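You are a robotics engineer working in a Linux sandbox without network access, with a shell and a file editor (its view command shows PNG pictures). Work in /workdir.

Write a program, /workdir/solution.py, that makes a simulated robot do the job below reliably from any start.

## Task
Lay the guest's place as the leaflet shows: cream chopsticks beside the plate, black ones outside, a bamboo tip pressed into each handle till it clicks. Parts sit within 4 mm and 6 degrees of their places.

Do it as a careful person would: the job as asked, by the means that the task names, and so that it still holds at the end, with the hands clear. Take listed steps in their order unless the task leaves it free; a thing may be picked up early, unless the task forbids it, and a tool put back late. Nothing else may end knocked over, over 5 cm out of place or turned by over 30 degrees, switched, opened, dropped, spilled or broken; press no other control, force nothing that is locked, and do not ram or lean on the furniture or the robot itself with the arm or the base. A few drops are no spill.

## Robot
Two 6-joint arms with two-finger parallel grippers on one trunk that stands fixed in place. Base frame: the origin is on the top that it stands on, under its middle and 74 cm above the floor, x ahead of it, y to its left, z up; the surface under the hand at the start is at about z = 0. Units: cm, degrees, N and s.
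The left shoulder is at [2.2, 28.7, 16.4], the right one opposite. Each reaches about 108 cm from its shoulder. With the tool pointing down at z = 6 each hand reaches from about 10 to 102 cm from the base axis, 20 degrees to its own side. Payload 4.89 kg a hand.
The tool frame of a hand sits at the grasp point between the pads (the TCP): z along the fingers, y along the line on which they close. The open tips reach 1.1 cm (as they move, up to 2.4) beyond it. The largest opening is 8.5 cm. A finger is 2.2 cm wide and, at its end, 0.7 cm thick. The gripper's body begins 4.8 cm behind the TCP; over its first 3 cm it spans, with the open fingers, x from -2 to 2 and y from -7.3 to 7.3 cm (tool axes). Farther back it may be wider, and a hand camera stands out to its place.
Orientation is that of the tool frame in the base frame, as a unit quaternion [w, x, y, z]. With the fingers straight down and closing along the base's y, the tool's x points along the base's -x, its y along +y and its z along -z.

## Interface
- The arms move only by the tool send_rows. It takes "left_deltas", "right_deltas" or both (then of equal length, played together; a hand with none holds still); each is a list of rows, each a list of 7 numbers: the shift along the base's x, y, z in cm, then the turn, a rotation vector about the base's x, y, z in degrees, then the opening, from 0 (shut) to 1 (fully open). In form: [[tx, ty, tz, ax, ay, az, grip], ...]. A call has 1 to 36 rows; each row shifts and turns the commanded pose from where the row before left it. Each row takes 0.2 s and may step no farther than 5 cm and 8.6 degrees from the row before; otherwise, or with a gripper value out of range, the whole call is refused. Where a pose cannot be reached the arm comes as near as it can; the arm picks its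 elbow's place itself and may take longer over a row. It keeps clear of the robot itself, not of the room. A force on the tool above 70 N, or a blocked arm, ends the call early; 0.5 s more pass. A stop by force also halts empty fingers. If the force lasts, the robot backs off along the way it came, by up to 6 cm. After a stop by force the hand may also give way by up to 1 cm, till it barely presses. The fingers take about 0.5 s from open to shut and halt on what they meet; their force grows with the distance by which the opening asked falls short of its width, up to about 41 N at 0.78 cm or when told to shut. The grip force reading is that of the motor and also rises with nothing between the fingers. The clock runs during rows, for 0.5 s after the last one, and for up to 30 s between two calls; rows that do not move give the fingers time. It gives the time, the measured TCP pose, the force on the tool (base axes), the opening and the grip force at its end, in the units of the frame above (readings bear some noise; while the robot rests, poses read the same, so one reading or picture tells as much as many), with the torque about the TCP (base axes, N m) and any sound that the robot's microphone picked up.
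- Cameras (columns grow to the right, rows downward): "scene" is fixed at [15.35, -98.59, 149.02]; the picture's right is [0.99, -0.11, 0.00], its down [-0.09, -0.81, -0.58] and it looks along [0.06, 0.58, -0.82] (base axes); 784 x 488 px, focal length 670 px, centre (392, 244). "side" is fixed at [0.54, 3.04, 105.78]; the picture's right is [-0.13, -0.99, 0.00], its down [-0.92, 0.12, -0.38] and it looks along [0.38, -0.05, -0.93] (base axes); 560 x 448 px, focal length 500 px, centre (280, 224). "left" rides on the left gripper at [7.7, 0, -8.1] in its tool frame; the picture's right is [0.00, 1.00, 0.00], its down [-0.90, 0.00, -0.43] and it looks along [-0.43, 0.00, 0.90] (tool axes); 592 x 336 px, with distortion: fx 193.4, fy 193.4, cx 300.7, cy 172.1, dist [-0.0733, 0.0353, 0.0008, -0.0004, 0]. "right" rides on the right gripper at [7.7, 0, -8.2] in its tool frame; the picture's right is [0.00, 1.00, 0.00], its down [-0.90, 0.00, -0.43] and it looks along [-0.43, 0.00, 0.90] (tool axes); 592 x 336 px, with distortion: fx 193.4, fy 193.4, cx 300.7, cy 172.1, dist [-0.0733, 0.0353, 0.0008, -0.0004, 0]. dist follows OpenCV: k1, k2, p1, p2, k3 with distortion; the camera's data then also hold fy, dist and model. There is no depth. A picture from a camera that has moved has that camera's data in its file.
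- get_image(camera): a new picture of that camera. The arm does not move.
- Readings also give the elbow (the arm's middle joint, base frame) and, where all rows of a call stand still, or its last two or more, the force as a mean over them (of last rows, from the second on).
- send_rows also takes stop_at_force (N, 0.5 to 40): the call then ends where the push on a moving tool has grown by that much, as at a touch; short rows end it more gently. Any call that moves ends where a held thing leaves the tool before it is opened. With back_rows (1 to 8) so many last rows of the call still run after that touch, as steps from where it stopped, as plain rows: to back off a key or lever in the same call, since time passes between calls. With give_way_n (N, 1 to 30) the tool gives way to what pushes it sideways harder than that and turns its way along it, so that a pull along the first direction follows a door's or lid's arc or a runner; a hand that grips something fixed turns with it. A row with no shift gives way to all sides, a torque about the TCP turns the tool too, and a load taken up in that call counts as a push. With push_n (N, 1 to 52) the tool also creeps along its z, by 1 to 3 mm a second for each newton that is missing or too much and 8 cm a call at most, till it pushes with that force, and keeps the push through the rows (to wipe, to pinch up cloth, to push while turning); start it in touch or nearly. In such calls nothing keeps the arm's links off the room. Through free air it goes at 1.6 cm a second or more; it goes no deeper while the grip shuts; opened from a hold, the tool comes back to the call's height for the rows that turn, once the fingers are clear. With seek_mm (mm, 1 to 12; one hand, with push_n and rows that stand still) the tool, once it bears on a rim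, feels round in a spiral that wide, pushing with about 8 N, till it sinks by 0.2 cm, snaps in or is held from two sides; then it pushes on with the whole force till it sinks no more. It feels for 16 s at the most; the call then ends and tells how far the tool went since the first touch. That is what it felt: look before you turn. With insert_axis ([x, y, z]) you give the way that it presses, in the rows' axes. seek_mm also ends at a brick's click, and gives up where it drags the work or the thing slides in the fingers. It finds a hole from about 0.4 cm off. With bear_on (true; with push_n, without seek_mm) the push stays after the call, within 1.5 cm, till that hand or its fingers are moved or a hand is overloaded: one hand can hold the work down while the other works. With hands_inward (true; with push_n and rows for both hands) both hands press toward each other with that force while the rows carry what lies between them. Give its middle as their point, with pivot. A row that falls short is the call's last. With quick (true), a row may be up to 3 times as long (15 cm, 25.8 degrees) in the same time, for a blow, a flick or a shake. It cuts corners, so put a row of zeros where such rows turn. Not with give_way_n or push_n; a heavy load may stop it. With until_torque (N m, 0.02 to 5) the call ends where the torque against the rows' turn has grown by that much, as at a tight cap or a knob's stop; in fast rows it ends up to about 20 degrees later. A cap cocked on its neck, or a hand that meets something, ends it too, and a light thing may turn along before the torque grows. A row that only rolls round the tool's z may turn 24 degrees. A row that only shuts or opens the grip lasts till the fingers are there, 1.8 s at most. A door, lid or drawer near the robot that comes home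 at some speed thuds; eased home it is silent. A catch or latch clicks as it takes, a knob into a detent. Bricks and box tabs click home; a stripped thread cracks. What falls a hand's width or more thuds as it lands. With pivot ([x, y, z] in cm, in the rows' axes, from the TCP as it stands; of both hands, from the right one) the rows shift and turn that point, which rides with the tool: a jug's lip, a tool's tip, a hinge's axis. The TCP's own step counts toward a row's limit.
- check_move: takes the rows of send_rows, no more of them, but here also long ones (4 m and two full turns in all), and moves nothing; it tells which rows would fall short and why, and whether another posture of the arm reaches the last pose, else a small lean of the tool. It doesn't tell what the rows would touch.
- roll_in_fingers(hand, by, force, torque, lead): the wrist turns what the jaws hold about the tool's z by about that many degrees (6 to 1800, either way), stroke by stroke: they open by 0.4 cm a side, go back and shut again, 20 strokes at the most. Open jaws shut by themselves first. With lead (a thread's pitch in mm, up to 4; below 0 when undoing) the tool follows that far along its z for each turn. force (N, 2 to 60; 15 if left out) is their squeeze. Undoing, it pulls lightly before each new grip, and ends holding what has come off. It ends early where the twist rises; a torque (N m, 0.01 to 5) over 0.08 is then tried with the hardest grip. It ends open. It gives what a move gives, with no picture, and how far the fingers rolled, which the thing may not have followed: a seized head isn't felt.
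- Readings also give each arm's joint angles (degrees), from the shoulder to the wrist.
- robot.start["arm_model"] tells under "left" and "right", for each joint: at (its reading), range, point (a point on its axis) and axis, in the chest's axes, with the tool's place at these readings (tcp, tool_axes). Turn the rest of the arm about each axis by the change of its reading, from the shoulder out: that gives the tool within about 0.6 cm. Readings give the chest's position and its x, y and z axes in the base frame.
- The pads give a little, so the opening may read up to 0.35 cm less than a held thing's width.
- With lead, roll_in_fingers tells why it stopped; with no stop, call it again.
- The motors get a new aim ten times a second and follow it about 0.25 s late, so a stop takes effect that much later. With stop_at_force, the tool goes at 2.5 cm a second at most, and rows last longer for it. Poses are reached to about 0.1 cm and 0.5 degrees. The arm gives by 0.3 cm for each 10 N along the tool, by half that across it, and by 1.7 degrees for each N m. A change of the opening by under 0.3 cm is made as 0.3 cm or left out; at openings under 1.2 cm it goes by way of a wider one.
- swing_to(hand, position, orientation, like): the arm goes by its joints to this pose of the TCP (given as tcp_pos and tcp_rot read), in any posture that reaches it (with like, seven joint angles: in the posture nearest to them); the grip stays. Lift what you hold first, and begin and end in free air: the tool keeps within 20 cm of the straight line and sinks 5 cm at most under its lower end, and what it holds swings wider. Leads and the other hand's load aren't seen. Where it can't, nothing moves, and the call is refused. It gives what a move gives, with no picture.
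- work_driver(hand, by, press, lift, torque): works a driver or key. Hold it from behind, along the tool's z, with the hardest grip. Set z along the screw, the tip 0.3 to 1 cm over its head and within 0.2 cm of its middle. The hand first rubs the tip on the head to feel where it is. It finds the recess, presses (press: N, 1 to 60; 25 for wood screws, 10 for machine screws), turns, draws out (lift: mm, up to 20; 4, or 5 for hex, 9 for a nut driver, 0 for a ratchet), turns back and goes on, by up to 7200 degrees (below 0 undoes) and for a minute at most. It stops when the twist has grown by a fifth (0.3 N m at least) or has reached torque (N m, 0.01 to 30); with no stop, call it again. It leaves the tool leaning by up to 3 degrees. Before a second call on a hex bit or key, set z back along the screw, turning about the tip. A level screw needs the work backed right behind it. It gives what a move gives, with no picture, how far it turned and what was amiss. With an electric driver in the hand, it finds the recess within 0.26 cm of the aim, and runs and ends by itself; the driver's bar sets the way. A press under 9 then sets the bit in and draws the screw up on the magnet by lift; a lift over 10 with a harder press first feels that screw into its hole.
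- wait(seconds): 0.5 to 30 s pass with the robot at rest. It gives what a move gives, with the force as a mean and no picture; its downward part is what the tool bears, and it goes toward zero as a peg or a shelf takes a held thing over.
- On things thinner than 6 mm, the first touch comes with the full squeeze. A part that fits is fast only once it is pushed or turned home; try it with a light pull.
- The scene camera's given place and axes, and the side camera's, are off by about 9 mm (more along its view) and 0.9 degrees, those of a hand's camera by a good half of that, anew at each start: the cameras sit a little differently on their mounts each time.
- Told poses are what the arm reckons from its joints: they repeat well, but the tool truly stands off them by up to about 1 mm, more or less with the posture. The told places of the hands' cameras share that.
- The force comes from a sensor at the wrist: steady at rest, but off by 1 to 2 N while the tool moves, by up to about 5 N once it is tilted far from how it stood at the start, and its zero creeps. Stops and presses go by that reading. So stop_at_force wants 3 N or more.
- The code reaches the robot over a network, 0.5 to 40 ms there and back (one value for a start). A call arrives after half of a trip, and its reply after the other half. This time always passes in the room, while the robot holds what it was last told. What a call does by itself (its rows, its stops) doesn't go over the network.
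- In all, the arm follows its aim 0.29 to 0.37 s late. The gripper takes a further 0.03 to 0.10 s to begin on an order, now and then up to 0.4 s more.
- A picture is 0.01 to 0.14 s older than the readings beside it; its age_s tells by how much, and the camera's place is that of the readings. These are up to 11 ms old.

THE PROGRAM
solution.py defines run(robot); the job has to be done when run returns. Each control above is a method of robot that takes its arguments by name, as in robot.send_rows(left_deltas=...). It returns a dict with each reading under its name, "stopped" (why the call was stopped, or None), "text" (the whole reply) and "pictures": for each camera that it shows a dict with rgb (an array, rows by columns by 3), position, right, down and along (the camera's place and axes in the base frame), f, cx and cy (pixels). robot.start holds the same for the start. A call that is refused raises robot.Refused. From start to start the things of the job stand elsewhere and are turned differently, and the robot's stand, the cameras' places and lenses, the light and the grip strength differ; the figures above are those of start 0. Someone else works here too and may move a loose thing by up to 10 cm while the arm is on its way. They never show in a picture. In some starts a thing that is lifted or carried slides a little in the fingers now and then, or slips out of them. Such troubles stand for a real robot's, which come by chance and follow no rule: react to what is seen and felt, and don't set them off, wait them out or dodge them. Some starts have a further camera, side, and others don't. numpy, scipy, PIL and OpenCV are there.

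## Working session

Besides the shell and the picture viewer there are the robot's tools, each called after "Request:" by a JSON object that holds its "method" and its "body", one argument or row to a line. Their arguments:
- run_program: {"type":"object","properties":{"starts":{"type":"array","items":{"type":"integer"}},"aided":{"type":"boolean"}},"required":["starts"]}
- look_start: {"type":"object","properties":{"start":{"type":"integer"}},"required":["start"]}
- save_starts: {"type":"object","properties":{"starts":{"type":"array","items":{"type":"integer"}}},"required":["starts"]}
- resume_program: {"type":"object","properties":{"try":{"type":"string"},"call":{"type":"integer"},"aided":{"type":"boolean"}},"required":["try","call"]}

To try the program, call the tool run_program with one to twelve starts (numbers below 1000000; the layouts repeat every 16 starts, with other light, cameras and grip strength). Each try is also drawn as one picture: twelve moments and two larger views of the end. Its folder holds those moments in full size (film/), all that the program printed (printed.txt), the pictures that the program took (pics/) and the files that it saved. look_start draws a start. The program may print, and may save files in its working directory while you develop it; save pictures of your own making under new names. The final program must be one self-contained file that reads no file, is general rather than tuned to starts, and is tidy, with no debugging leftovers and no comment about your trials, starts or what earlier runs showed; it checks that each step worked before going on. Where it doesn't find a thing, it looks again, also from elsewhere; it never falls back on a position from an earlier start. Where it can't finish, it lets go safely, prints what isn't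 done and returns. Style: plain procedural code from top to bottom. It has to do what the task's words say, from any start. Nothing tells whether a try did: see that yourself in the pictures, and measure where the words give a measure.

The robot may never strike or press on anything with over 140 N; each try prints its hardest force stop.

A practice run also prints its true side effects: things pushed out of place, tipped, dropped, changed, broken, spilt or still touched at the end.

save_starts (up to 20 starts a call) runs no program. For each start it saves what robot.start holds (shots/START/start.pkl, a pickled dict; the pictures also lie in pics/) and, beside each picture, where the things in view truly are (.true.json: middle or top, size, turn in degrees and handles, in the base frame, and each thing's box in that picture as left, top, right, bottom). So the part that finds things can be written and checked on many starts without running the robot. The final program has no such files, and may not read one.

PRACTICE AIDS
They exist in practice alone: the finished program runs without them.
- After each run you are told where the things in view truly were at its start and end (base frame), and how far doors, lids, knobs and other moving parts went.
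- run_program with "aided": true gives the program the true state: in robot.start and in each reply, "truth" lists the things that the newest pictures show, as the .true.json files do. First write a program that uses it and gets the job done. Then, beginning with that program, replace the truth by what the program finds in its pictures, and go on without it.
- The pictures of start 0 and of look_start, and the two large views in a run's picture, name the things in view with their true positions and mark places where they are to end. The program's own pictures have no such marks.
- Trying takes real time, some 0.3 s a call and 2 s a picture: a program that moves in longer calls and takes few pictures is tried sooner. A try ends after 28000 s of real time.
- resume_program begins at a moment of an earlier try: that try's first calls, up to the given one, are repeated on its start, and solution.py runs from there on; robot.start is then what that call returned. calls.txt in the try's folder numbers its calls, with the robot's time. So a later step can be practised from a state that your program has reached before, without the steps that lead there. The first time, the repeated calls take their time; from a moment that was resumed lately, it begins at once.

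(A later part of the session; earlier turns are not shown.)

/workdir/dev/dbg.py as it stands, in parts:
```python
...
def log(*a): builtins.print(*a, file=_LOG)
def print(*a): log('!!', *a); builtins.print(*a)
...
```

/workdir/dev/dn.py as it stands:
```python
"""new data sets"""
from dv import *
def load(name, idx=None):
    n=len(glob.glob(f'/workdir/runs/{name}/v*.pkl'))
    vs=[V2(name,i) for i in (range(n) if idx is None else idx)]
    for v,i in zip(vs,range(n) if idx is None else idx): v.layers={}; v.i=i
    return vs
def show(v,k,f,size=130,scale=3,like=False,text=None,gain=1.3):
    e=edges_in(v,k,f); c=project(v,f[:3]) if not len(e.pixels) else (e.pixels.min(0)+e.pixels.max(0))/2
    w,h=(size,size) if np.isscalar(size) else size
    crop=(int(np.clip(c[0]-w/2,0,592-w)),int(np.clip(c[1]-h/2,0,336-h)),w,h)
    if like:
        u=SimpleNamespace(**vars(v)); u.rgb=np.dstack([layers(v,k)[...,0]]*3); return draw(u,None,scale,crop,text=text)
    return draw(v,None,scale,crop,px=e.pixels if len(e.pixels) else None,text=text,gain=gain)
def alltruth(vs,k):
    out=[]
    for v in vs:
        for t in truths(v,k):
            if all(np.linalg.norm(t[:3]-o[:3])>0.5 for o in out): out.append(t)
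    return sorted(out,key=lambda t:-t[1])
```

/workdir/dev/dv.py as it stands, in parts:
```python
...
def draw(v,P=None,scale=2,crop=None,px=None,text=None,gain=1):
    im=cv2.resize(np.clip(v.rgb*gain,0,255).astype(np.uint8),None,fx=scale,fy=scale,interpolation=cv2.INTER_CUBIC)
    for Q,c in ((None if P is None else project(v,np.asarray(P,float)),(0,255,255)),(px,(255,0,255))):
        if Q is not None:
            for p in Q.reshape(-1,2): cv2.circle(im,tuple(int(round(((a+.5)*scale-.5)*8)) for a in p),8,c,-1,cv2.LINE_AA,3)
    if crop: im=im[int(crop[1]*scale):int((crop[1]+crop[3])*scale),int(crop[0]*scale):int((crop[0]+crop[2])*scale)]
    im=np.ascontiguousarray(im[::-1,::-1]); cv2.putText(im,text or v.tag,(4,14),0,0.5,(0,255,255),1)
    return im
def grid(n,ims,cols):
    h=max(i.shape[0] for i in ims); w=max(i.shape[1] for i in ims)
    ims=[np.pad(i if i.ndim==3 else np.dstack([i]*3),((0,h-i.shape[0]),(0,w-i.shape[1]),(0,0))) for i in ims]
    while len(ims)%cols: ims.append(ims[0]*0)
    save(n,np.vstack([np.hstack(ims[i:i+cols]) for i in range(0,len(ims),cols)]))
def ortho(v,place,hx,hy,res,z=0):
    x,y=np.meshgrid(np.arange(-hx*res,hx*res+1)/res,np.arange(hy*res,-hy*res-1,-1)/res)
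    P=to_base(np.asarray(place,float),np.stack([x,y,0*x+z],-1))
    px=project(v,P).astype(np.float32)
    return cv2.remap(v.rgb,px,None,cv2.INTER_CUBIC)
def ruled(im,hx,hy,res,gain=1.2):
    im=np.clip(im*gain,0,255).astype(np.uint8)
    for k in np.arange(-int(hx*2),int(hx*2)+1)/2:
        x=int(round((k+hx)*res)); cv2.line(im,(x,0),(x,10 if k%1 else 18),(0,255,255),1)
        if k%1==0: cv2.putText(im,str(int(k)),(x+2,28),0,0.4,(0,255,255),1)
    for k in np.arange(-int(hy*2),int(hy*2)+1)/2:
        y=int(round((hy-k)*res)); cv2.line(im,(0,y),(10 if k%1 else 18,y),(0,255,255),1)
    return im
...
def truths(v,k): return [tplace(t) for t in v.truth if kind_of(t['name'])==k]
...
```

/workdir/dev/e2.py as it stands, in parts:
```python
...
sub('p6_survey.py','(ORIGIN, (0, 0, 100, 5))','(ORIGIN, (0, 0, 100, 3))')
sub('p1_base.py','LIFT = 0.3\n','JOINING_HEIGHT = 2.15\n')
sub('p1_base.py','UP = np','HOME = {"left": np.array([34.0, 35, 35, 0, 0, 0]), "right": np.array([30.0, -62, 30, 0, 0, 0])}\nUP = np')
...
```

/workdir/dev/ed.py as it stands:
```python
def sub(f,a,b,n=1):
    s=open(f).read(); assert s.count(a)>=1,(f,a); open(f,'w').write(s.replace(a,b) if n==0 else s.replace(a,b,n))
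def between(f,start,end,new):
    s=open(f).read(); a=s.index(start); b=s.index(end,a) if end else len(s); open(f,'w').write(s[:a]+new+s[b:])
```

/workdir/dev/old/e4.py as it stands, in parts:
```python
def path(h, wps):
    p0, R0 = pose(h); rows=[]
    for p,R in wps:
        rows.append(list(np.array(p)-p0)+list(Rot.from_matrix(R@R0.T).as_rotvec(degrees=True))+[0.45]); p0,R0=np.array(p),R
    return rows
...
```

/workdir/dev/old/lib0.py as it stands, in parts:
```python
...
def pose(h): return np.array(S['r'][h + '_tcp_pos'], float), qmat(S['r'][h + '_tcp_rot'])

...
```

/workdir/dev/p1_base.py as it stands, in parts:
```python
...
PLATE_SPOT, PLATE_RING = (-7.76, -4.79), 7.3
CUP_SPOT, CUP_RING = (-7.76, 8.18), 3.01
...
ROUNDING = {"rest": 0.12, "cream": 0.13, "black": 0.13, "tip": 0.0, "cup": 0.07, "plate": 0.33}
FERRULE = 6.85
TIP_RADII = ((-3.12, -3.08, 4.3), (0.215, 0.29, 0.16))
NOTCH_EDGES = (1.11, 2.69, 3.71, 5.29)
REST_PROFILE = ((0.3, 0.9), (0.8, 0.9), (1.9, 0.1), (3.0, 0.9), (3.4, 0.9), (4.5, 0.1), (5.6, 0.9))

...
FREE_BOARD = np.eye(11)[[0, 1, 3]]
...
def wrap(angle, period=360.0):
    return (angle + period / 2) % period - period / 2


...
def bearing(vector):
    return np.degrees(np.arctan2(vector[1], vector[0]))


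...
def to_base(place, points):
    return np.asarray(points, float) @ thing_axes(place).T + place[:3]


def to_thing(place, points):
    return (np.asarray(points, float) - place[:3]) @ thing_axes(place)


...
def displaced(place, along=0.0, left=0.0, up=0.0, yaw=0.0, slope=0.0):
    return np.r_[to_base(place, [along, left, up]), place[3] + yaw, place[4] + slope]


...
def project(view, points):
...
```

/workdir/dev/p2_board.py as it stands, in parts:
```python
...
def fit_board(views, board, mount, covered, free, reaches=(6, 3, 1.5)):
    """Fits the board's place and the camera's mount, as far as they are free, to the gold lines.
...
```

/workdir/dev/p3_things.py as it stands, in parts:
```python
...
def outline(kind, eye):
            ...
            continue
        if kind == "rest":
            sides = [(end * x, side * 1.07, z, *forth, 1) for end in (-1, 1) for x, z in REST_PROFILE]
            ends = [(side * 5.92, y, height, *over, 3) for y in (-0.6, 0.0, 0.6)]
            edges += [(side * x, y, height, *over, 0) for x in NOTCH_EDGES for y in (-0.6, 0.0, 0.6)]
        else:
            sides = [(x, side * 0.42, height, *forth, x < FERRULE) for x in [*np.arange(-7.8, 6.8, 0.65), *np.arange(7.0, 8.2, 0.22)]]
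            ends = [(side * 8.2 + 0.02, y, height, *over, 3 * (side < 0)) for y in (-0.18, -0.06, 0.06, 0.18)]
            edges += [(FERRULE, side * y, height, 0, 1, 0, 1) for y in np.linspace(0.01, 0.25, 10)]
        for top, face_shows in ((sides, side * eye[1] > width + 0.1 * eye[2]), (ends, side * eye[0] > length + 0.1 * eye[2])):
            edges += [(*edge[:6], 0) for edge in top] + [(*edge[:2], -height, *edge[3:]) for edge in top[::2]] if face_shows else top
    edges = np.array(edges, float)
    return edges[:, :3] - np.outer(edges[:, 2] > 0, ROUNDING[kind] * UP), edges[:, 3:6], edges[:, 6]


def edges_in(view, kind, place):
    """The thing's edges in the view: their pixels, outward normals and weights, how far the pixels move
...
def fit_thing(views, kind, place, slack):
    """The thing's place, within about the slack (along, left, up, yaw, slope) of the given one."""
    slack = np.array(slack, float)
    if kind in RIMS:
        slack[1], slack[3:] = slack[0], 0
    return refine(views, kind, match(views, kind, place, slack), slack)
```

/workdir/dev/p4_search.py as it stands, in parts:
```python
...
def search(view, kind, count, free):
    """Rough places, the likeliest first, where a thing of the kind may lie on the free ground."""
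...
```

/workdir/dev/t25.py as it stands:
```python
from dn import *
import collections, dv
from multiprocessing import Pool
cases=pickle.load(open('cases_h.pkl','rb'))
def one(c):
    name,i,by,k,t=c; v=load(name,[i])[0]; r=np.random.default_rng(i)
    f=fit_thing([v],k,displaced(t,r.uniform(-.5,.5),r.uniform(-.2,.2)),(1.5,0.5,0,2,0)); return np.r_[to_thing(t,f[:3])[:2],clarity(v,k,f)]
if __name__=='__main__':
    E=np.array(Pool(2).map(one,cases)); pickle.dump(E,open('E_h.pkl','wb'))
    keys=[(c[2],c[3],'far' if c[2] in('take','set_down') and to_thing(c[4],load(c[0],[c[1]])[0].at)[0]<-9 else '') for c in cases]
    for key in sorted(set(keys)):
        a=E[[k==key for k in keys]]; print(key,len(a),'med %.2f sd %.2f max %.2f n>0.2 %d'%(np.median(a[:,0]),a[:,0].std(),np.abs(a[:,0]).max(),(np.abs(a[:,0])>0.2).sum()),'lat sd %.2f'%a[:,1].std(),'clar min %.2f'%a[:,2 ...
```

```bash
cd /workdir/dev; cat > t24.py <<'E'
from dn import *
cases=pickle.load(open('cases_h.pkl','rb')); E=pickle.load(open('E_h.pkl','rb')); ims=[]
for by,kind in [a.split(':') for a in sys.argv[1:]]:
  out=sorted([(abs(e[0]),e[0],c) for c,e in zip(cases,E) if c[2]==by and c[3]==kind and e[2]>0.3],key=lambda o:-o[0])
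  for _,e,(name,i,by,k,t) in out[:20:2]:
    v=load(name,[i])[0]; px=edges_in(v,k,t).pixels; col=[]
    for x in (-8,7.5):
        c=project(v,to_base(t,[x,0,0.3])); col.append(draw(v,None,6,(int(np.clip(c[0]-15,0,560)),int(np.clip(c[1]-15,0,306)),30,30),px=px[::2],text='%s %.2f'%(v.tag[3:],e),gain=1.2))
    ims.append(np.vstack(col))
grid('a',ims,10)
E
python3 t24.py inspect:black take:black set_down:black
```

```text
(no output)
```

View /workdir/view/a.png

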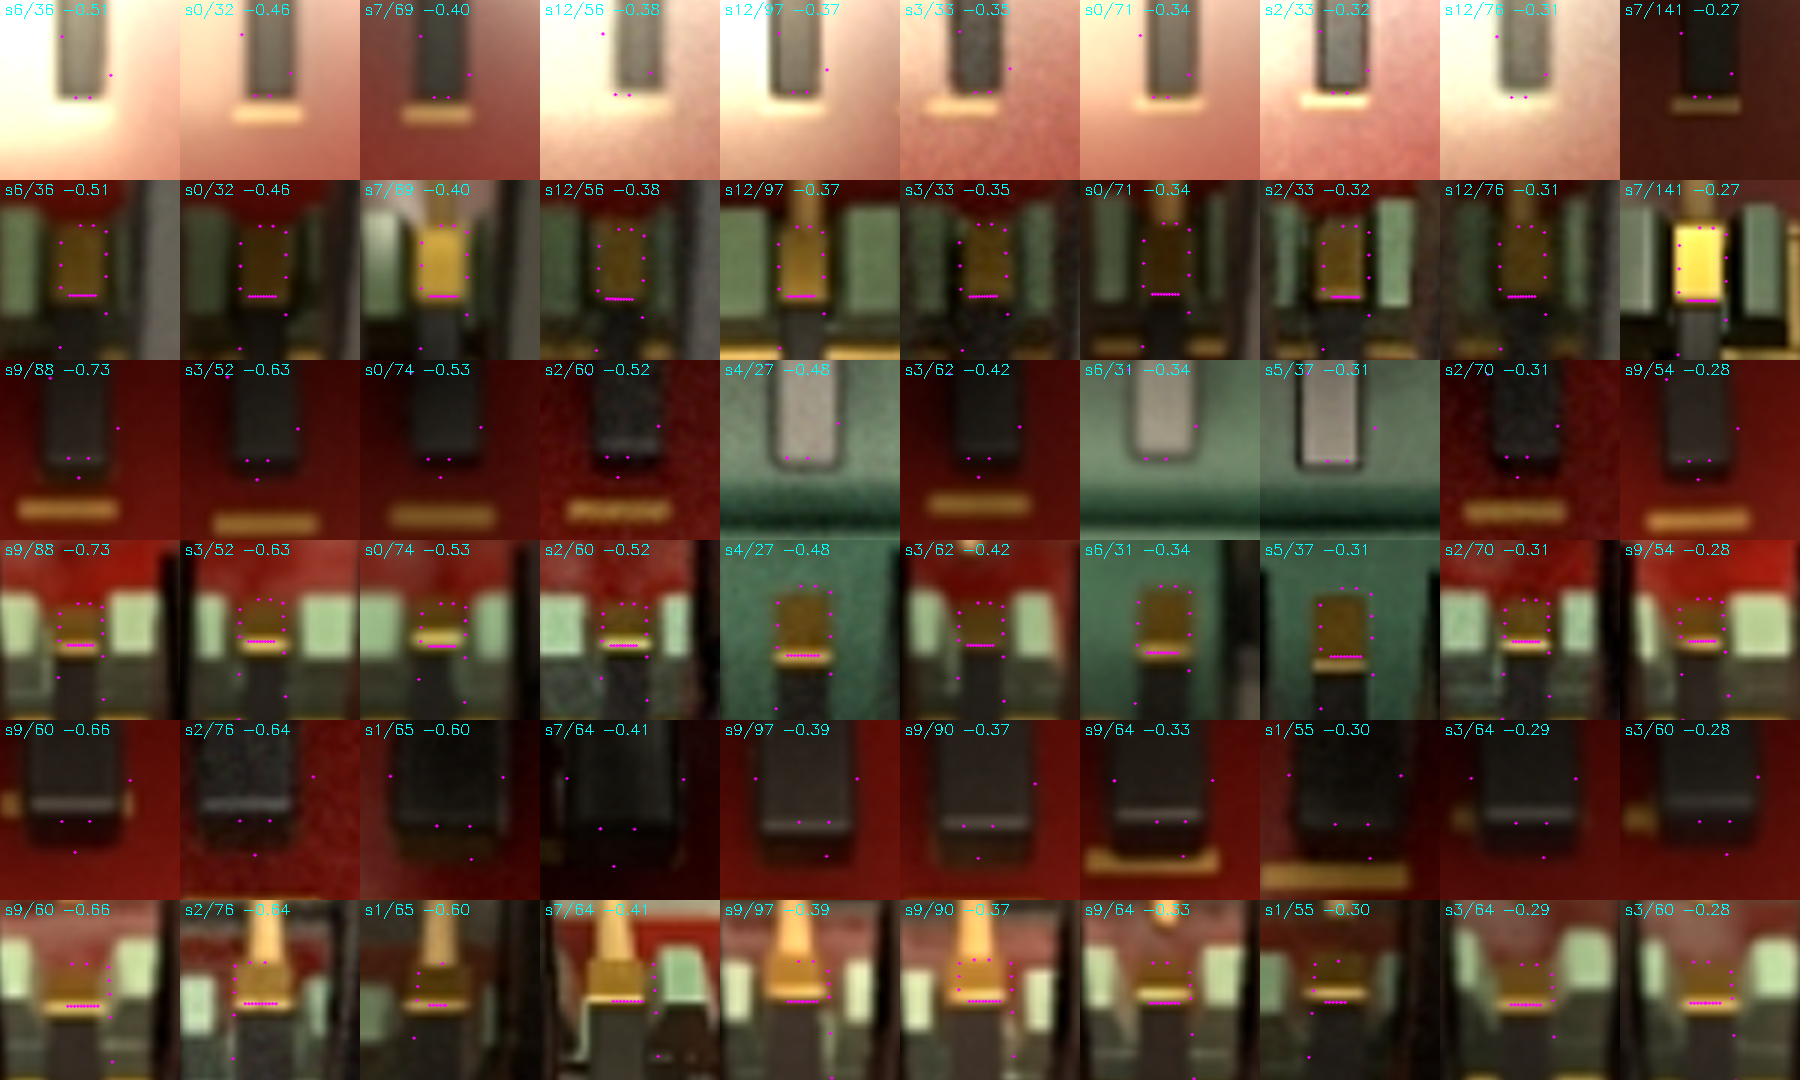

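```bash
cd /workdir/dev; cat > t26.py <<'E'
from dn import *
import collections
cases=pickle.load(open('cases_h.pkl','rb')); G=collections.defaultdict(list)
for name,i,by,k,t in cases:
    v=load(name,[i])[0]; eye=to_thing(t,v.at)
    for g in ((-11.5,9),(-12.2,13.6),(-6.2,11.1),(-5.6,15.5),(-0.5,21),(11.2,12.1)):
        if np.hypot(eye[0]-g[0],eye[2]-g[1])<1.0:
            f=fit_thing([v],k,t,(0.0,0.4,0,1.5,0))
            G[g,k].append([ortho(v,displaced(f,x),1.6,0.8,50,0.4) for x in (-8,7.5)])
ims=[]
for key in sorted(G):
    m=np.mean(G[key],0); im=np.hstack([ruled(x.copy(),1.6,0.8,50,1.4) for x in m]); im=cv2.resize(im,None,fx=2,fy=2); cv2.putText(im,f'{key} {len(G[key])}',(20,150),0,0.5,(0,255,255),1); ims.append(im)
grid('a',ims,2)
E
python3 t26.py
```

```text
(no output)
```

View /workdir/view/a.png

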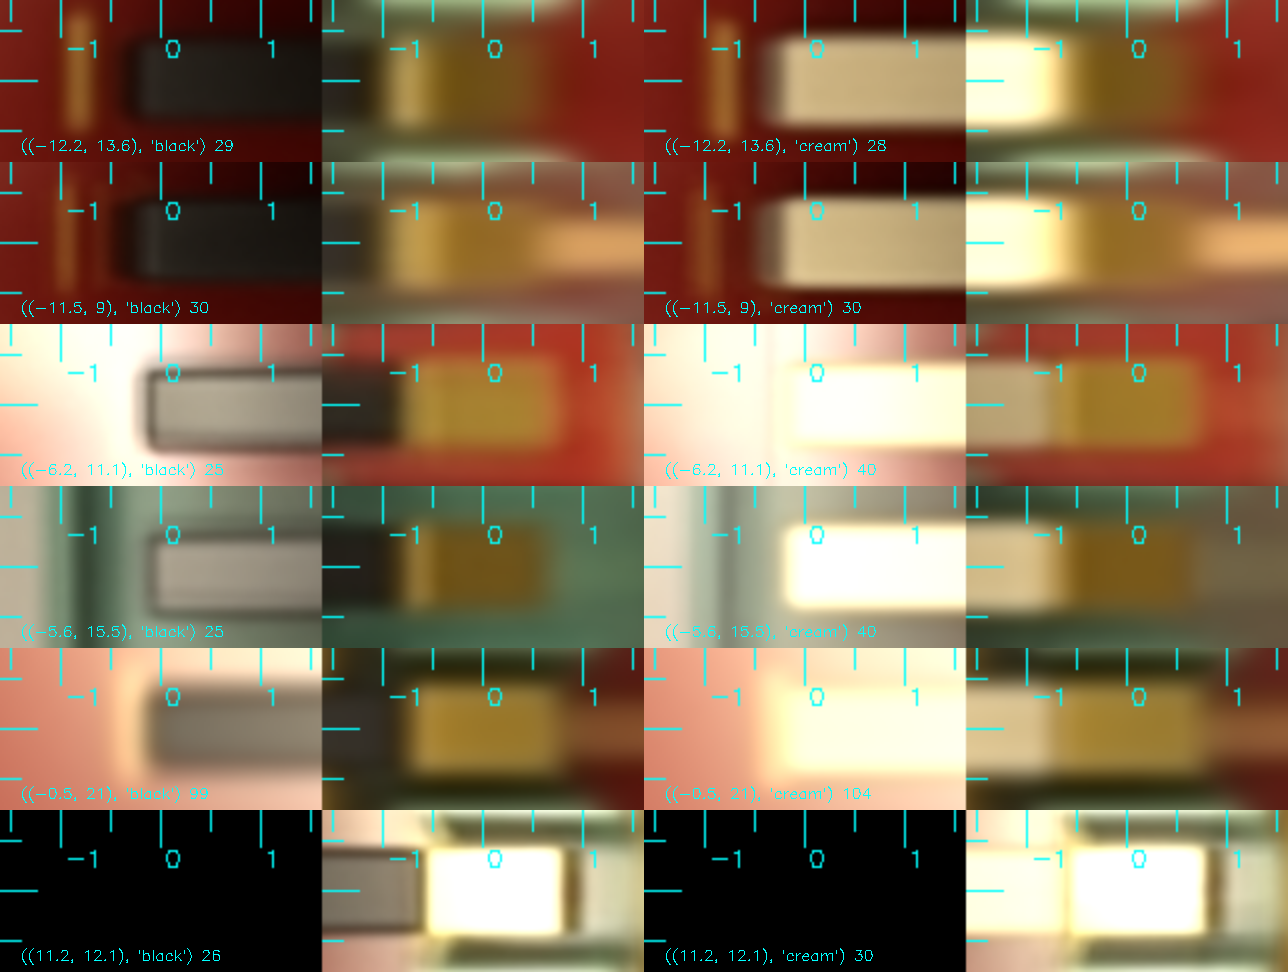

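```bash
cd /workdir/dev; python3 - <<'E'
from ed import *
sub('p3_things.py',"edges += [(FERRULE, side * y, height, 0, 1, 0, 1) for y in np.linspace(0.01, 0.25, 10)]","""x, z, count = FERRULE_EDGES[kind]
            edges += [(x, side * y, z, 0, 1, 0, 1) for y in np.linspace(0.01, 0.25, count)]""")
sub('p1_base.py',"FERRULE = 6.85\n","""FERRULE = 6.85
# Where a handle's colour is seen to end at its ferrule (along, height), and how many points stand for that edge.
FERRULE_EDGES = {"cream": (6.79, 0.57, 10), "black": (6.87, 0.37, 4)}
""")
E
python3 t25.py; sed -i 's/(6.79, 0.57, 10), "black": (6.87, 0.37, 4)/(6.79, 0.57, 14), "black": (6.87, 0.37, 8)/' p1_base.py; python3 t25.py
```

```text
('inspect', 'black', '') 147 med -0.02 sd 0.08 max 0.27 n>0.2 4 lat sd 0.08 clar min 0.85
('inspect', 'cream', '') 157 med -0.03 sd 0.10 max 0.36 n>0.2 6 lat sd 0.06 clar min 0.95
('join', 'black', '') 31 med -0.12 sd 0.10 max 0.32 n>0.2 3 lat sd 0.11 clar min 1.19
('join', 'cream', '') 33 med 0.08 sd 0.08 max 0.25 n>0.2 3 lat sd 0.10 clar min 0.87
('set_down', 'black', '') 31 med -0.02 sd 0.14 max 0.44 n>0.2 3 lat sd 0.06 clar min 0.00
('set_down', 'black', 'far') 32 med 0.19 sd 0.26 max 0.51 n>0.2 23 lat sd 0.05 clar min 0.70
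('set_down', 'cream', '') 52 med -0.06 sd 0.23 max 1.27 n>0.2 12 lat sd 0.06 clar min 0.00
('set_down', 'cream', 'far') 32 med -0.02 sd 0.13 max 0.34 n>0.2 4 lat sd 0.04 clar min 1.20
('take', 'black', '') 38 med -0.02 sd 0.19 max 0.49 n>0.2 9 lat sd 0.09 clar min 0.00
('take', 'black', 'far') 34 med -0.33 sd 0.24 max 0.63 n>0.2 22 lat sd 0.06 clar min 0.00
('take', 'cream', '') 47 med -0.02 sd 0.13 max 0.53 n>0.2 4 lat sd 0.05 clar min 1.03
('take', 'cream', 'far') 33 med -0.06 sd 0.11 max 0.23 n>0.2 2 lat sd 0.03 clar min 1.21
('inspect', 'black', '') 147 med -0.05 sd 0.12 max 0.46 n>0.2 20 lat sd 0.08 clar min 0.82
('inspect', 'cream', '') 157 med -0.03 sd 0.10 max 0.23 n>0.2 4 lat sd 0.06 clar min 0.91
('join', 'black', '') 31 med -0.13 sd 0.09 max 0.32 n>0.2 3 lat sd 0.11 clar min 1.13
('join', 'cream', '') 33 med 0.08 sd 0.08 max 0.25 n>0.2 4 lat sd 0.10 clar min 0.86
('set_down', 'black', '') 31 med -0.01 sd 0.14 max 0.44 n>0.2 3 lat sd 0.06 clar min 0.00
('set_down', 'black', 'far') 32 med -0.12 sd 0.18 max 0.43 n>0.2 13 lat sd 0.06 clar min 0.72
('set_down', 'cream', '') 52 med -0.08 sd 0.23 max 1.27 n>0.2 13 lat sd 0.06 clar min 0.00
('set_down', 'cream', 'far') 32 med -0.01 sd 0.14 max 0.34 n>0.2 5 lat sd 0.04 clar min 1.23
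('take', 'black', '') 38 med -0.04 sd 0.19 max 0.49 n>0.2 11 lat sd 0.09 clar min 0.00
('take', 'black', 'far') 34 med -0.31 sd 0.23 max 0.63 n>0.2 21 lat sd 0.06 clar min 0.00
('take', 'cream', '') 47 med -0.03 sd 0.11 max 0.40 n>0.2 5 lat sd 0.05 clar min 0.91
('take', 'cream', 'far') 33 med -0.08 sd 0.12 max 0.23 n>0.2 2 lat sd 0.03 clar min 1.22
```

```bash
cd /workdir/dev; python3 - <<'E'
from ed import *
sub('p3_things.py',"(x, side * y, z, 0, 1, 0, 1) for","(x, side * y, z, 0, 1, 0, kind == \"cream\") for")
sub('p1_base.py','"black": (6.87, 0.37, 8)','"black": (6.87, 0.37, 4)')
E
python3 t25.py | grep black; python3 t24.py set_down:cream set_down:black take:black
```

```text
('inspect', 'black', '') 147 med -0.04 sd 0.08 max 0.25 n>0.2 3 lat sd 0.08 clar min 0.86
('join', 'black', '') 31 med 0.02 sd 0.06 max 0.18 n>0.2 0 lat sd 0.09 clar min 1.34
('set_down', 'black', '') 31 med -0.02 sd 0.14 max 0.44 n>0.2 4 lat sd 0.06 clar min 0.00
('set_down', 'black', 'far') 32 med 0.26 sd 0.11 max 0.52 n>0.2 26 lat sd 0.05 clar min 0.77
('take', 'black', '') 38 med -0.02 sd 0.17 max 0.49 n>0.2 7 lat sd 0.09 clar min 0.00
('take', 'black', 'far') 34 med 0.06 sd 0.14 max 0.27 n>0.2 9 lat sd 0.06 clar min 0.00
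```

View /workdir/view/a.png

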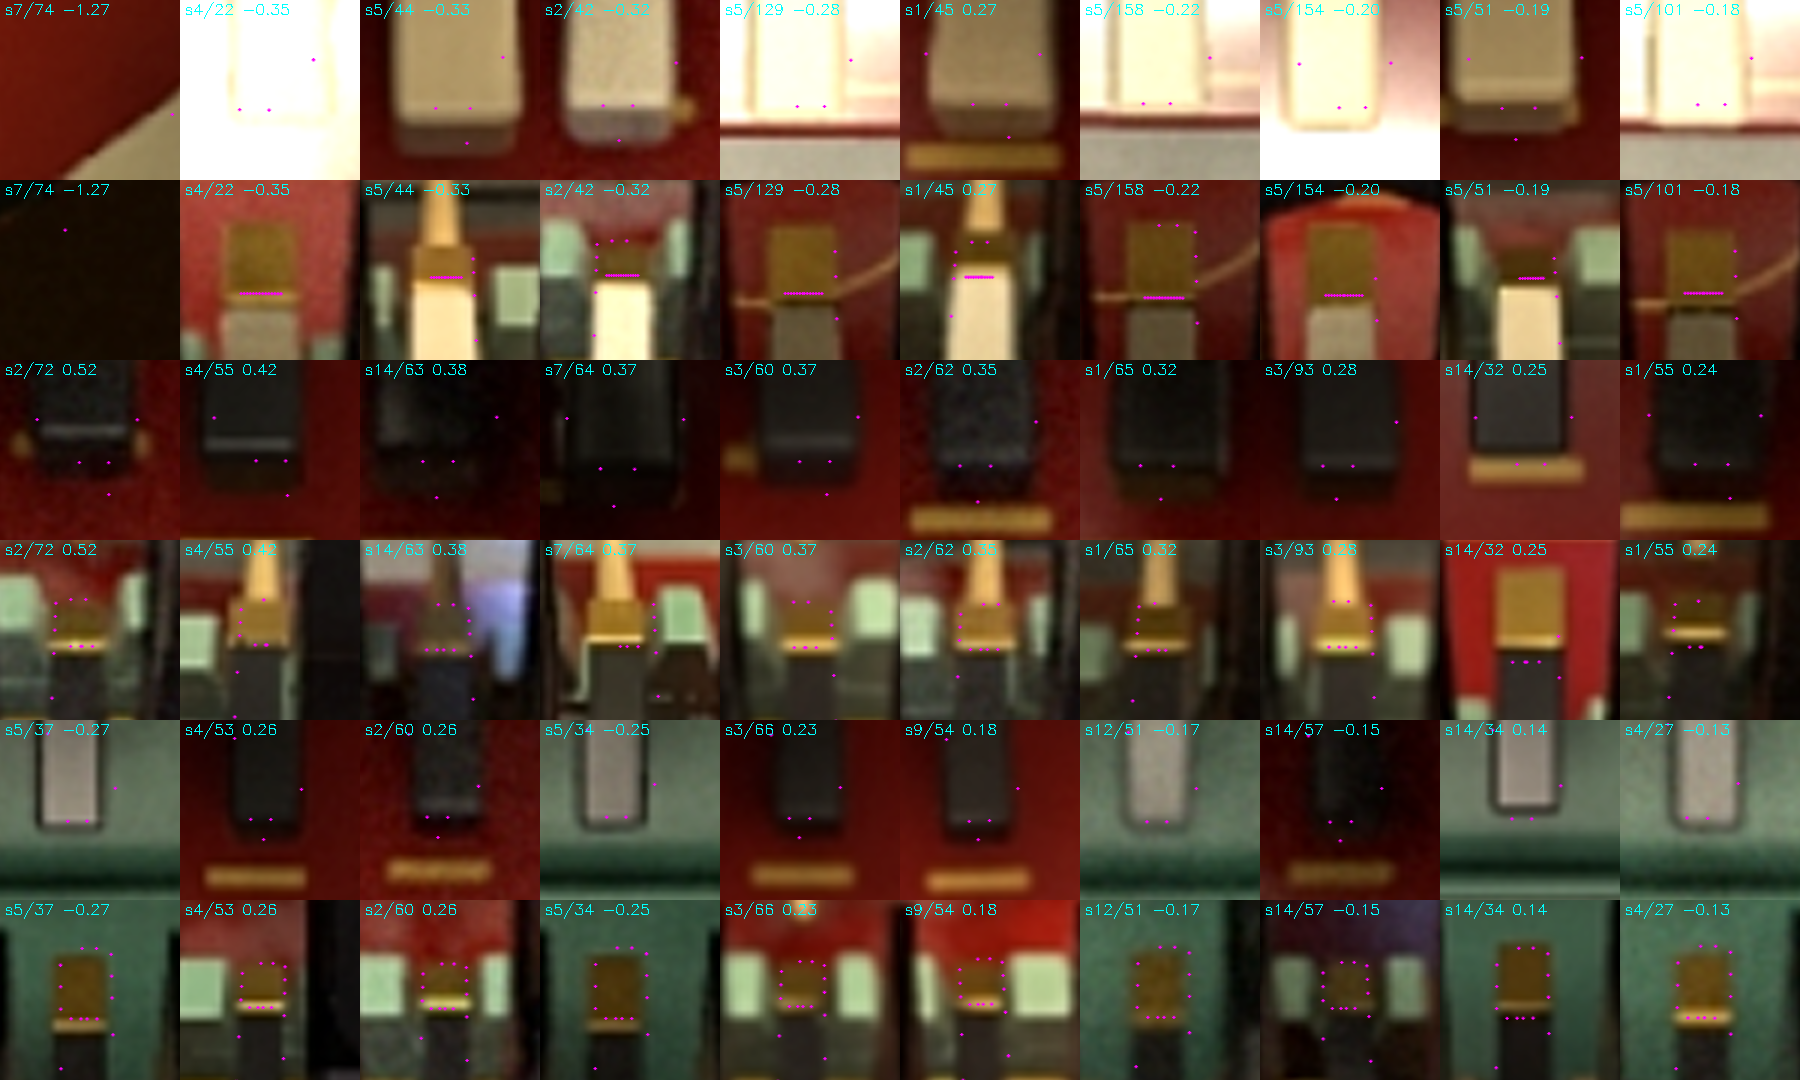

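```bash
cd /workdir/dev; cat > t27.py <<'E'
from dn import *
import re
for d in sorted(glob.glob('/workdir/runs/02[34]_*')):
    name=os.path.basename(d); vs=load(name); L=open(d+'/log.txt').read()
    for k in ('cup','plate'):
        for m in re.finditer(r'== lay (?:%s) .*?(?=\n==|\Z)'%k,L,re.S):
            blk=m[0]
            for p in blk.split('   plan ')[1:]:
                try:
                    g=np.array([float(x) for x in re.search(r'array\(\[(.*?)\]',p)[1].split(',')]); turn=float(re.search(r'\]\), (\S+)\)',p)[1])
                    it=int(re.search(r'\[v(\d+) \w+ take',p)[1]); ii=int(re.search(r'\[v(\d+) \w+ inspect',p)[1])
                    e=np.array([float(x) for x in re.search(r'sight %s .*?err \[(.*?)\]'%k,p)[1].split()])
                    ins=np.array([float(x) for x in re.findall(r'inspect %s \w+ \[(.*?)\]'%k,p)[0].split()])
                except TypeError: continue
                a,b=vs[it],vs[ii]; t=truths(b,k); bt=truths(b,'board')
                if not t or not bt: continue
                goal=(CUP_SPOT if k=='cup' else PLATE_SPOT)
                aimed=to_base(b.board,[*goal,0]); true_goal=to_base(np.r_[bt[0][:3],b.board[3],0],[*goal,0])
                yaw0=[q for q in a.parts if q[1]==k][0][2][3]; yaw1=b.board[3]+turn
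                dirn=bearing(g[:3]) if k=='plate' else g[3]
                R=lambda y,x: to_thing(np.r_[0,0,0,y,0],np.r_[x[:2],0])[:2]
                print(name[4:],k,a.hand[0],'z %.1f'%truths(a,k)[0][2],'dir %4d side %3d'%(wrap(dirn+yaw1),g[5]),'est err',R(yaw0+dirn,e),'landed-aimed',R(yaw1+dirn,t[0][:3]-aimed),'sum',R(yaw0+dirn,e)+R(yaw1+dirn,t[0][:3]-aimed),'| board err',(aimed-true_goal)[:2],'true uv',R(b.board[3],t[0][:3]-true_goal),'seen',ins)
E
python3 t27.py | sort -k2,2 -s
```

```text
start0 cup l z 3.1 dir    4 side   0 est err [ 0.03 -0.02] landed-aimed [-0.07  0.04] sum [-0.04  0.02] | board err [0.11 0.11] true uv [-0.14  0.04] seen [-0.09 -0.11]
start1 cup l z 3.1 dir  -12 side   0 est err [0.06 0.07] landed-aimed [-0.07  0.11] sum [-0.01  0.18] | board err [-0.03  0.07] true uv [-0.11  0.17] seen [-0.03  0.11]
start14 cup l z 3.1 dir   -4 side   0 est err [0.09 0.11] landed-aimed [-0.14  0.03] sum [-0.05  0.14] | board err [ 0.09 -0.03] true uv [0.01 0.05] seen [0.08 0.06]
start7 cup l z 3.1 dir  -11 side   0 est err [ 0.03 -0.01] landed-aimed [-0.   -0.05] sum [ 0.03 -0.06] | board err [ 0.08 -0.07] true uv [-0.09  0.1 ] seen [0.04 0.02]
start10 cup l z 3.1 dir   -4 side   0 est err [ 0.06 -0.01] landed-aimed [-0.03  0.  ] sum [ 0.03 -0.01] | board err [-0.06  0.03] true uv [-0.03 -0.09] seen [ 0.07 -0.17]
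start12 cup l z 3.1 dir    0 side   0 est err [0.05 0.06] landed-aimed [-0.01 -0.03] sum [0.04 0.03] | board err [-0.18  0.18] true uv [-0.15 -0.19] seen [-0.09 -0.28]
start12 cup l z 3.6 dir    0 side   0 est err [0.04 0.05] landed-aimed [-0.07 -0.04] sum [-0.03  0.01] | board err [-0.01  0.19] true uv [-0.15 -0.09] seen [-0.   -0.05]
start2 cup l z 3.1 dir    0 side   0 est err [ 0.07 -0.06] landed-aimed [-0.04 -0.06] sum [ 0.04 -0.12] | board err [ 0.07 -0.11] true uv [0.17 0.03] seen [ 0.19 -0.02]
start3 cup l z 3.1 dir   -1 side   0 est err [ 0.07 -0.05] landed-aimed [0.07 0.09] sum [0.14 0.04] | board err [0.01 0.01] true uv [-0.1   0.08] seen [-0.01 -0.01]
start4 cup l z 3.1 dir   -2 side   0 est err [-0.01  0.03] landed-aimed [-0.1  -0.04] sum [-0.11 -0.01] | board err [-0.24 -0.03] true uv [ 0.08 -0.35] seen [ 0.08 -0.42]
start4 cup l z 3.6 dir   -2 side   0 est err [0.04 0.07] landed-aimed [-0.05  0.  ] sum [-0.01  0.07] | board err [-0.01  0.04] true uv [-0.04 -0.06] seen [-0.05 -0.09]
start9 cup l z 3.1 dir   -1 side   0 est err [-0.03  0.01] landed-aimed [0.13 0.13] sum [0.1  0.14] | board err [ 0.21 -0.2 ] true uv [0.06 0.35] seen [0.34 0.45]
start9 cup l z 3.6 dir    0 side   0 est err [-0.05 -0.02] landed-aimed [0.07 0.05] sum [0.02 0.02] | board err [ 0.06 -0.02] true uv [-0.02  0.14] seen [0.02 0.06]
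start0 plate l z 1.7 dir  -24 side  52 est err [-0.19  0.03] landed-aimed [-1.95  0.06] sum [-2.14  0.09] | board err [0.25 0.15] true uv [-1.16 -1.4 ] seen [-0.95 -1.57]
start1 plate l z 1.7 dir  -52 side -52 est err [-0.02 -0.05] landed-aimed [1.94 0.18] sum [1.92 0.12] | board err [ 0.02 -0.02] true uv [ 1.63 -1.13] seen [ 1.66 -1.19]
start1 plate l z 2.2 dir  -52 side  52 est err [-0.56  0.56] landed-aimed [ 2.59 -0.87] sum [ 2.03 -0.31] | board err [-0.03  0.03] true uv [ 1.39 -2.31] seen [ 1.39 -2.3 ]
start1 plate l z 2.2 dir  -52 side  52 est err [-0.22  0.08] landed-aimed [ 1.26 -0.84] sum [ 1.04 -0.76] | board err [-0.05  0.05] true uv [ 0.36 -1.42] seen [ 0.33 -1.39]
start14 plate l z 1.7 dir   45 side  52 est err [-0.21  0.15] landed-aimed [-1.46 -0.14] sum [-1.68  0.01] | board err [0.02 0.04] true uv [-1.17  0.82] seen [-1.11  0.93]
start14 plate l z 2.2 dir   45 side  52 est err [-0.06  0.16] landed-aimed [ 1.83 -0.75] sum [ 1.78 -0.59] | board err [-0.01  0.01] true uv [ 0.93 -1.74] seen [ 0.92 -1.62]
start14 plate l z 2.2 dir   45 side  52 est err [-0.15  0.15] landed-aimed [ 2.23 -0.21] sum [ 2.08 -0.06] | board err [0.   0.05] true uv [ 1.62 -1.59] seen [ 1.59 -1.48]
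start14 plate l z 2.2 dir   45 side  52 est err [-0.05  0.09] landed-aimed [1.24 0.1 ] sum [1.19 0.2 ] | board err [0.02 0.04] true uv [ 1.06 -0.73] seen [ 1.05 -0.67]
start7 plate l z 1.7 dir -131 side  52 est err [-0.11  0.04] landed-aimed [-0.06  0.56] sum [-0.17  0.59] | board err [ 0.1  -0.06] true uv [-0.62  0.27] seen [-0.31  0.17]
start10 plate l z 1.7 dir  -34 side  52 est err [-0.22  0.13] landed-aimed [ 0.34 -0.18] sum [ 0.13 -0.04] | board err [0.04 0.1 ] true uv [0.22 0.24] seen [0.22 0.3 ]
start10 plate l z 2.2 dir  -34 side  52 est err [-0.18  0.1 ] landed-aimed [ 0.25 -0.05] sum [0.07 0.05] | board err [-0.07  0.04] true uv [0.13 0.12] seen [0.17 0.16]
start12 plate l z 1.7 dir   49 side -52 est err [-0.13 -0.1 ] landed-aimed [ 0.2  -0.06] sum [ 0.06 -0.16] | board err [0.01 0.16] true uv [-0.28  0.18] seen [-0.16  0.26]
start12 plate l z 2.2 dir   49 side -52 est err [-0.03 -0.05] landed-aimed [0.18 0.09] sum [0.16 0.05] | board err [-0.07 -0.03] true uv [-0.17 -0.03] seen [-0.1   0.05]
start2 plate l z 1.7 dir  -29 side  52 est err [-0.12  0.11] landed-aimed [ 0.24 -0.09] sum [0.12 0.01] | board err [0.03 0.05] true uv [0.16 0.2 ] seen [0.1  0.23]
start2 plate l z 2.2 dir  -29 side  52 est err [-0.03  0.04] landed-aimed [ 0.16 -0.12] sum [ 0.12 -0.09] | board err [-0.08 -0.07] true uv [ 0.26 -0.  ] seen [0.22 0.08]
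start3 plate l z 1.7 dir  -31 side  52 est err [-0.07 -0.02] landed-aimed [0.03 0.01] sum [-0.04 -0.01] | board err [0.13 0.  ] true uv [-0.    0.15] seen [0.12 0.12]
start4 plate l z 1.7 dir  -32 side  52 est err [-0.14  0.05] landed-aimed [0.22 0.01] sum [0.08 0.06] | board err [ 0.02 -0.01] true uv [0.12 0.22] seen [0.19 0.27]
start4 plate l z 2.2 dir  -32 side  52 est err [ 0.11 -0.07] landed-aimed [-0.07  0.  ] sum [ 0.03 -0.07] | board err [-0.05  0.02] true uv [-0.06 -0.11] seen [-0.06 -0.06]
start9 plate l z 1.7 dir -169 side  52 est err [-0.16 -0.01] landed-aimed [0.13 0.08] sum [-0.03  0.07] | board err [ 0.02 -0.05] true uv [ 0.15 -0.09] seen [ 0.3  -0.19]
start9 plate l z 2.2 dir   50 side  52 est err [-0.18  0.02] landed-aimed [0.31 0.06] sum [0.13 0.08] | board err [-0.05  0.17] true uv [-0.45  0.1 ] seen [-0.28  0.1 ]
start9 plate l z 2.2 dir   50 side -52 est err [-0.09 -0.1 ] landed-aimed [0.3  0.03] sum [ 0.22 -0.07] | board err [-0.05  0.21] true uv [-0.46  0.12] seen [-0.32 -0.01]
start9 plate l z 2.2 dir   50 side -52 est err [-0.11  0.  ] landed-aimed [0.35 0.02] sum [0.25 0.03] | board err [-0.01  0.16] true uv [-0.45  0.2 ] seen [-0.28  0.15]
start9 plate l z 2.2 dir   48 side -52 est err [-0.1  -0.06] landed-aimed [ 0.33 -0.02] sum [ 0.23 -0.08] | board err [ 0.08 -0.09] true uv [-0.14  0.31] seen [-0.09  0.38]
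start9 plate l z 2.2 dir   50 side  52 est err [-0.29  0.08] landed-aimed [ 0.29 -0.08] sum [0.01 0.01] | board err [-0.04  0.17] true uv [-0.35  0.21] seen [-0.24  0.18]
start9 plate l z 2.2 dir   50 side  52 est err [-0.17  0.04] landed-aimed [ 0.35 -0.02] sum [0.18 0.02] | board err [-0.02  0.2 ] true uv [-0.45  0.21] seen [-0.24  0.13]
start9 plate l z 2.2 dir   50 side  52 est err [-0.18  0.02] landed-aimed [ 0.3 -0.1] sum [ 0.12 -0.09] | board err [-0.05  0.2 ] true uv [-0.36  0.22] seen [-0.26  0.16]
start9 plate l z 2.2 dir   50 side  52 est err [-0.13  0.06] landed-aimed [ 0.3  -0.09] sum [ 0.17 -0.03] | board err [-0.05  0.18] true uv [-0.35  0.21] seen [-0.23  0.12]
start9 plate l z 2.2 dir   50 side  52 est err [-0.2   0.09] landed-aimed [ 0.26 -0.01] sum [0.05 0.08] | board err [-0.06  0.16] true uv [-0.35  0.11] seen [-0.19  0.04]
```

```bash
cd /workdir/dev; cat > t28.py <<'E'
from dn import *
for name in sys.argv[1:]:
    print(name); last=None
    for v in load(name):
        if v.by[0] not in ('inspect','set_down','join','find_board') or v.board is None: continue
        bt=truths(v,'board')
        if not bt or (v.by[0]!='inspect' and v.i%3): continue
        b,_,n=fit_board([v],v.board,v.mount,v.covered,FREE_BOARD)
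        c=to_thing(b,v.at)
        print(v.i,v.by[0][:4],v.hand[0],'cam uv',np.round(c).astype(int),'yaw %4d'%v.pose[3],'n',n,'err',(b-bt[0])[:2],'%.2f'%b[3])
        if v.i>125: break
E
python3 t28.py 024_start9 | awk 'NR%1==0' | cut -c1-90 | head -64
```

```text
024_start9
20 insp r cam uv [10  5 22] yaw   88 n 129 err [0.16 0.04] -91.22
23 insp r cam uv [ 3 -4 22] yaw   -1 n 194 err [ 0.06 -0.09] -91.26
24 insp r cam uv [ 4  1 22] yaw  178 n 198 err [0.05 0.01] -91.28
27 insp r cam uv [ 6 -4 22] yaw   -1 n 196 err [ 0.14 -0.09] -91.24
28 insp r cam uv [ 6  1 22] yaw  178 n 211 err [ 0.07 -0.02] -91.28
30 set_ r cam uv [10 -9 14] yaw   -1 n 92 err [ 0.18 -0.08] -91.22
31 insp r cam uv [10 -4 22] yaw   -1 n 147 err [ 0.19 -0.17] -91.24
33 set_ r cam uv [13 -6 15] yaw   -1 n 73 err [ 0.24 -0.13] -91.28
34 insp r cam uv [12 -4 22] yaw   -1 n 136 err [ 0.23 -0.22] -91.20
39 set_ l cam uv [  4 -15  10] yaw    0 n 91 err [-0.14  0.06] -89.89
42 join r cam uv [ 4  8 14] yaw   -1 n 79 err [0.14 0.12] -91.09
44 insp r cam uv [ 3 -4 22] yaw    0 n 197 err [ 0.1  -0.08] -91.24
48 join r cam uv [ 6  8 14] yaw   -1 n 76 err [0.16 0.11] -91.04
50 insp r cam uv [ 6 -4 22] yaw    0 n 151 err [ 0.11 -0.14] -91.26
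51 insp r cam uv [ 6  1 22] yaw  180 n 218 err [ 0.08 -0.  ] -91.25
60 set_ l cam uv [ 10 -16  10] yaw    0 n 88 err [-0.21  0.09] -89.82
63 join r cam uv [10  8 13] yaw    0 n 62 err [0.22 0.12] -91.11
69 find l cam uv [ 8 -3 45] yaw    0 n 241 err [-0.12 -0.05] -89.91
70 insp l cam uv [10  5 22] yaw   90 n 155 err [-0.18 -0.1 ] -89.91
71 insp l cam uv [ 4 -4 22] yaw    0 n 186 err [-0.14  0.08] -89.83
72 insp l cam uv [ 6 -4 23] yaw    0 n 178 err [-0.14  0.12] -89.81
73 insp l cam uv [10 -4 23] yaw    0 n 193 err [-0.19  0.06] -89.82
74 insp l cam uv [10  2 23] yaw -179 n 225 err [-0.15  0.02] -89.90
75 insp l cam uv [13 -4 22] yaw    0 n 163 err [-0.23  0.13] -89.88
90 set_ l cam uv [ 10 -15  10] yaw    0 n 91 err [-0.21  0.06] -89.84
91 insp r cam uv [10 -4 22] yaw    0 n 135 err [ 0.18 -0.24] -91.20
92 insp r cam uv [10  1 22] yaw  180 n 162 err [0.13 0.05] -91.25
96 join r cam uv [13  8 14] yaw    0 n 52 err [0.22 0.15] -91.17
98 insp r cam uv [12 -4 22] yaw    0 n 140 err [ 0.2  -0.21] -91.23
99 insp r cam uv [13  1 22] yaw  179 n 141 err [0.16 0.07] -91.20
102 insp r cam uv [12 -4 22] yaw   -1 n 142 err [ 0.21 -0.2 ] -91.30
104 insp l cam uv [-7 11 24] yaw -181 n 172 err [ 0.02 -0.03] -89.87
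105 insp l cam uv [-12   9  24] yaw  -91 n 158 err [ 0.06 -0.02] -89.87
107 insp l cam uv [-8 10 24] yaw -179 n 172 err [ 0.02 -0.05] -89.85
109 insp l cam uv [-10  -5  23] yaw  -89 n 100 err [-0.    0.14] -89.89
110 insp l cam uv [-7 -9 23] yaw    0 n 104 err [-0.05  0.17] -89.92
112 insp l cam uv [-10  -5  23] yaw  -90 n 99 err [0.04 0.14] -89.85
113 insp l cam uv [-8 -9 23] yaw    0 n 115 err [-0.05  0.21] -89.78
115 insp l cam uv [-10  -5  23] yaw  -89 n 99 err [0.02 0.12] -89.83
116 insp l cam uv [-8 -9 23] yaw    0 n 114 err [-0.01  0.16] -89.94
118 insp l cam uv [-10  -5  23] yaw  -89 n 102 err [0.01 0.11] -89.93
119 insp l cam uv [-8 -9 23] yaw    0 n 112 err [-0.03  0.19] -89.86
120 find l cam uv [ 8 -3 45] yaw    0 n 135 err [-0.09 -0.07] -89.95
121 insp l cam uv [10  5 22] yaw   89 n 118 err [-0.16 -0.07] -89.88
122 insp l cam uv [ 4 -4 23] yaw    0 n 129 err [-0.13  0.1 ] -89.79
123 insp l cam uv [ 4  2 23] yaw -179 n 132 err [-0.12 -0.01] -89.88
124 insp l cam uv [ 6 -4 23] yaw    0 n 113 err [-0.15  0.12] -89.78
125 insp l cam uv [10 -4 23] yaw    0 n 110 err [-0.2 -0. ] -89.80
126 insp l cam uv [10  2 23] yaw -179 n 123 err [-0.19 -0.04] -89.85
```

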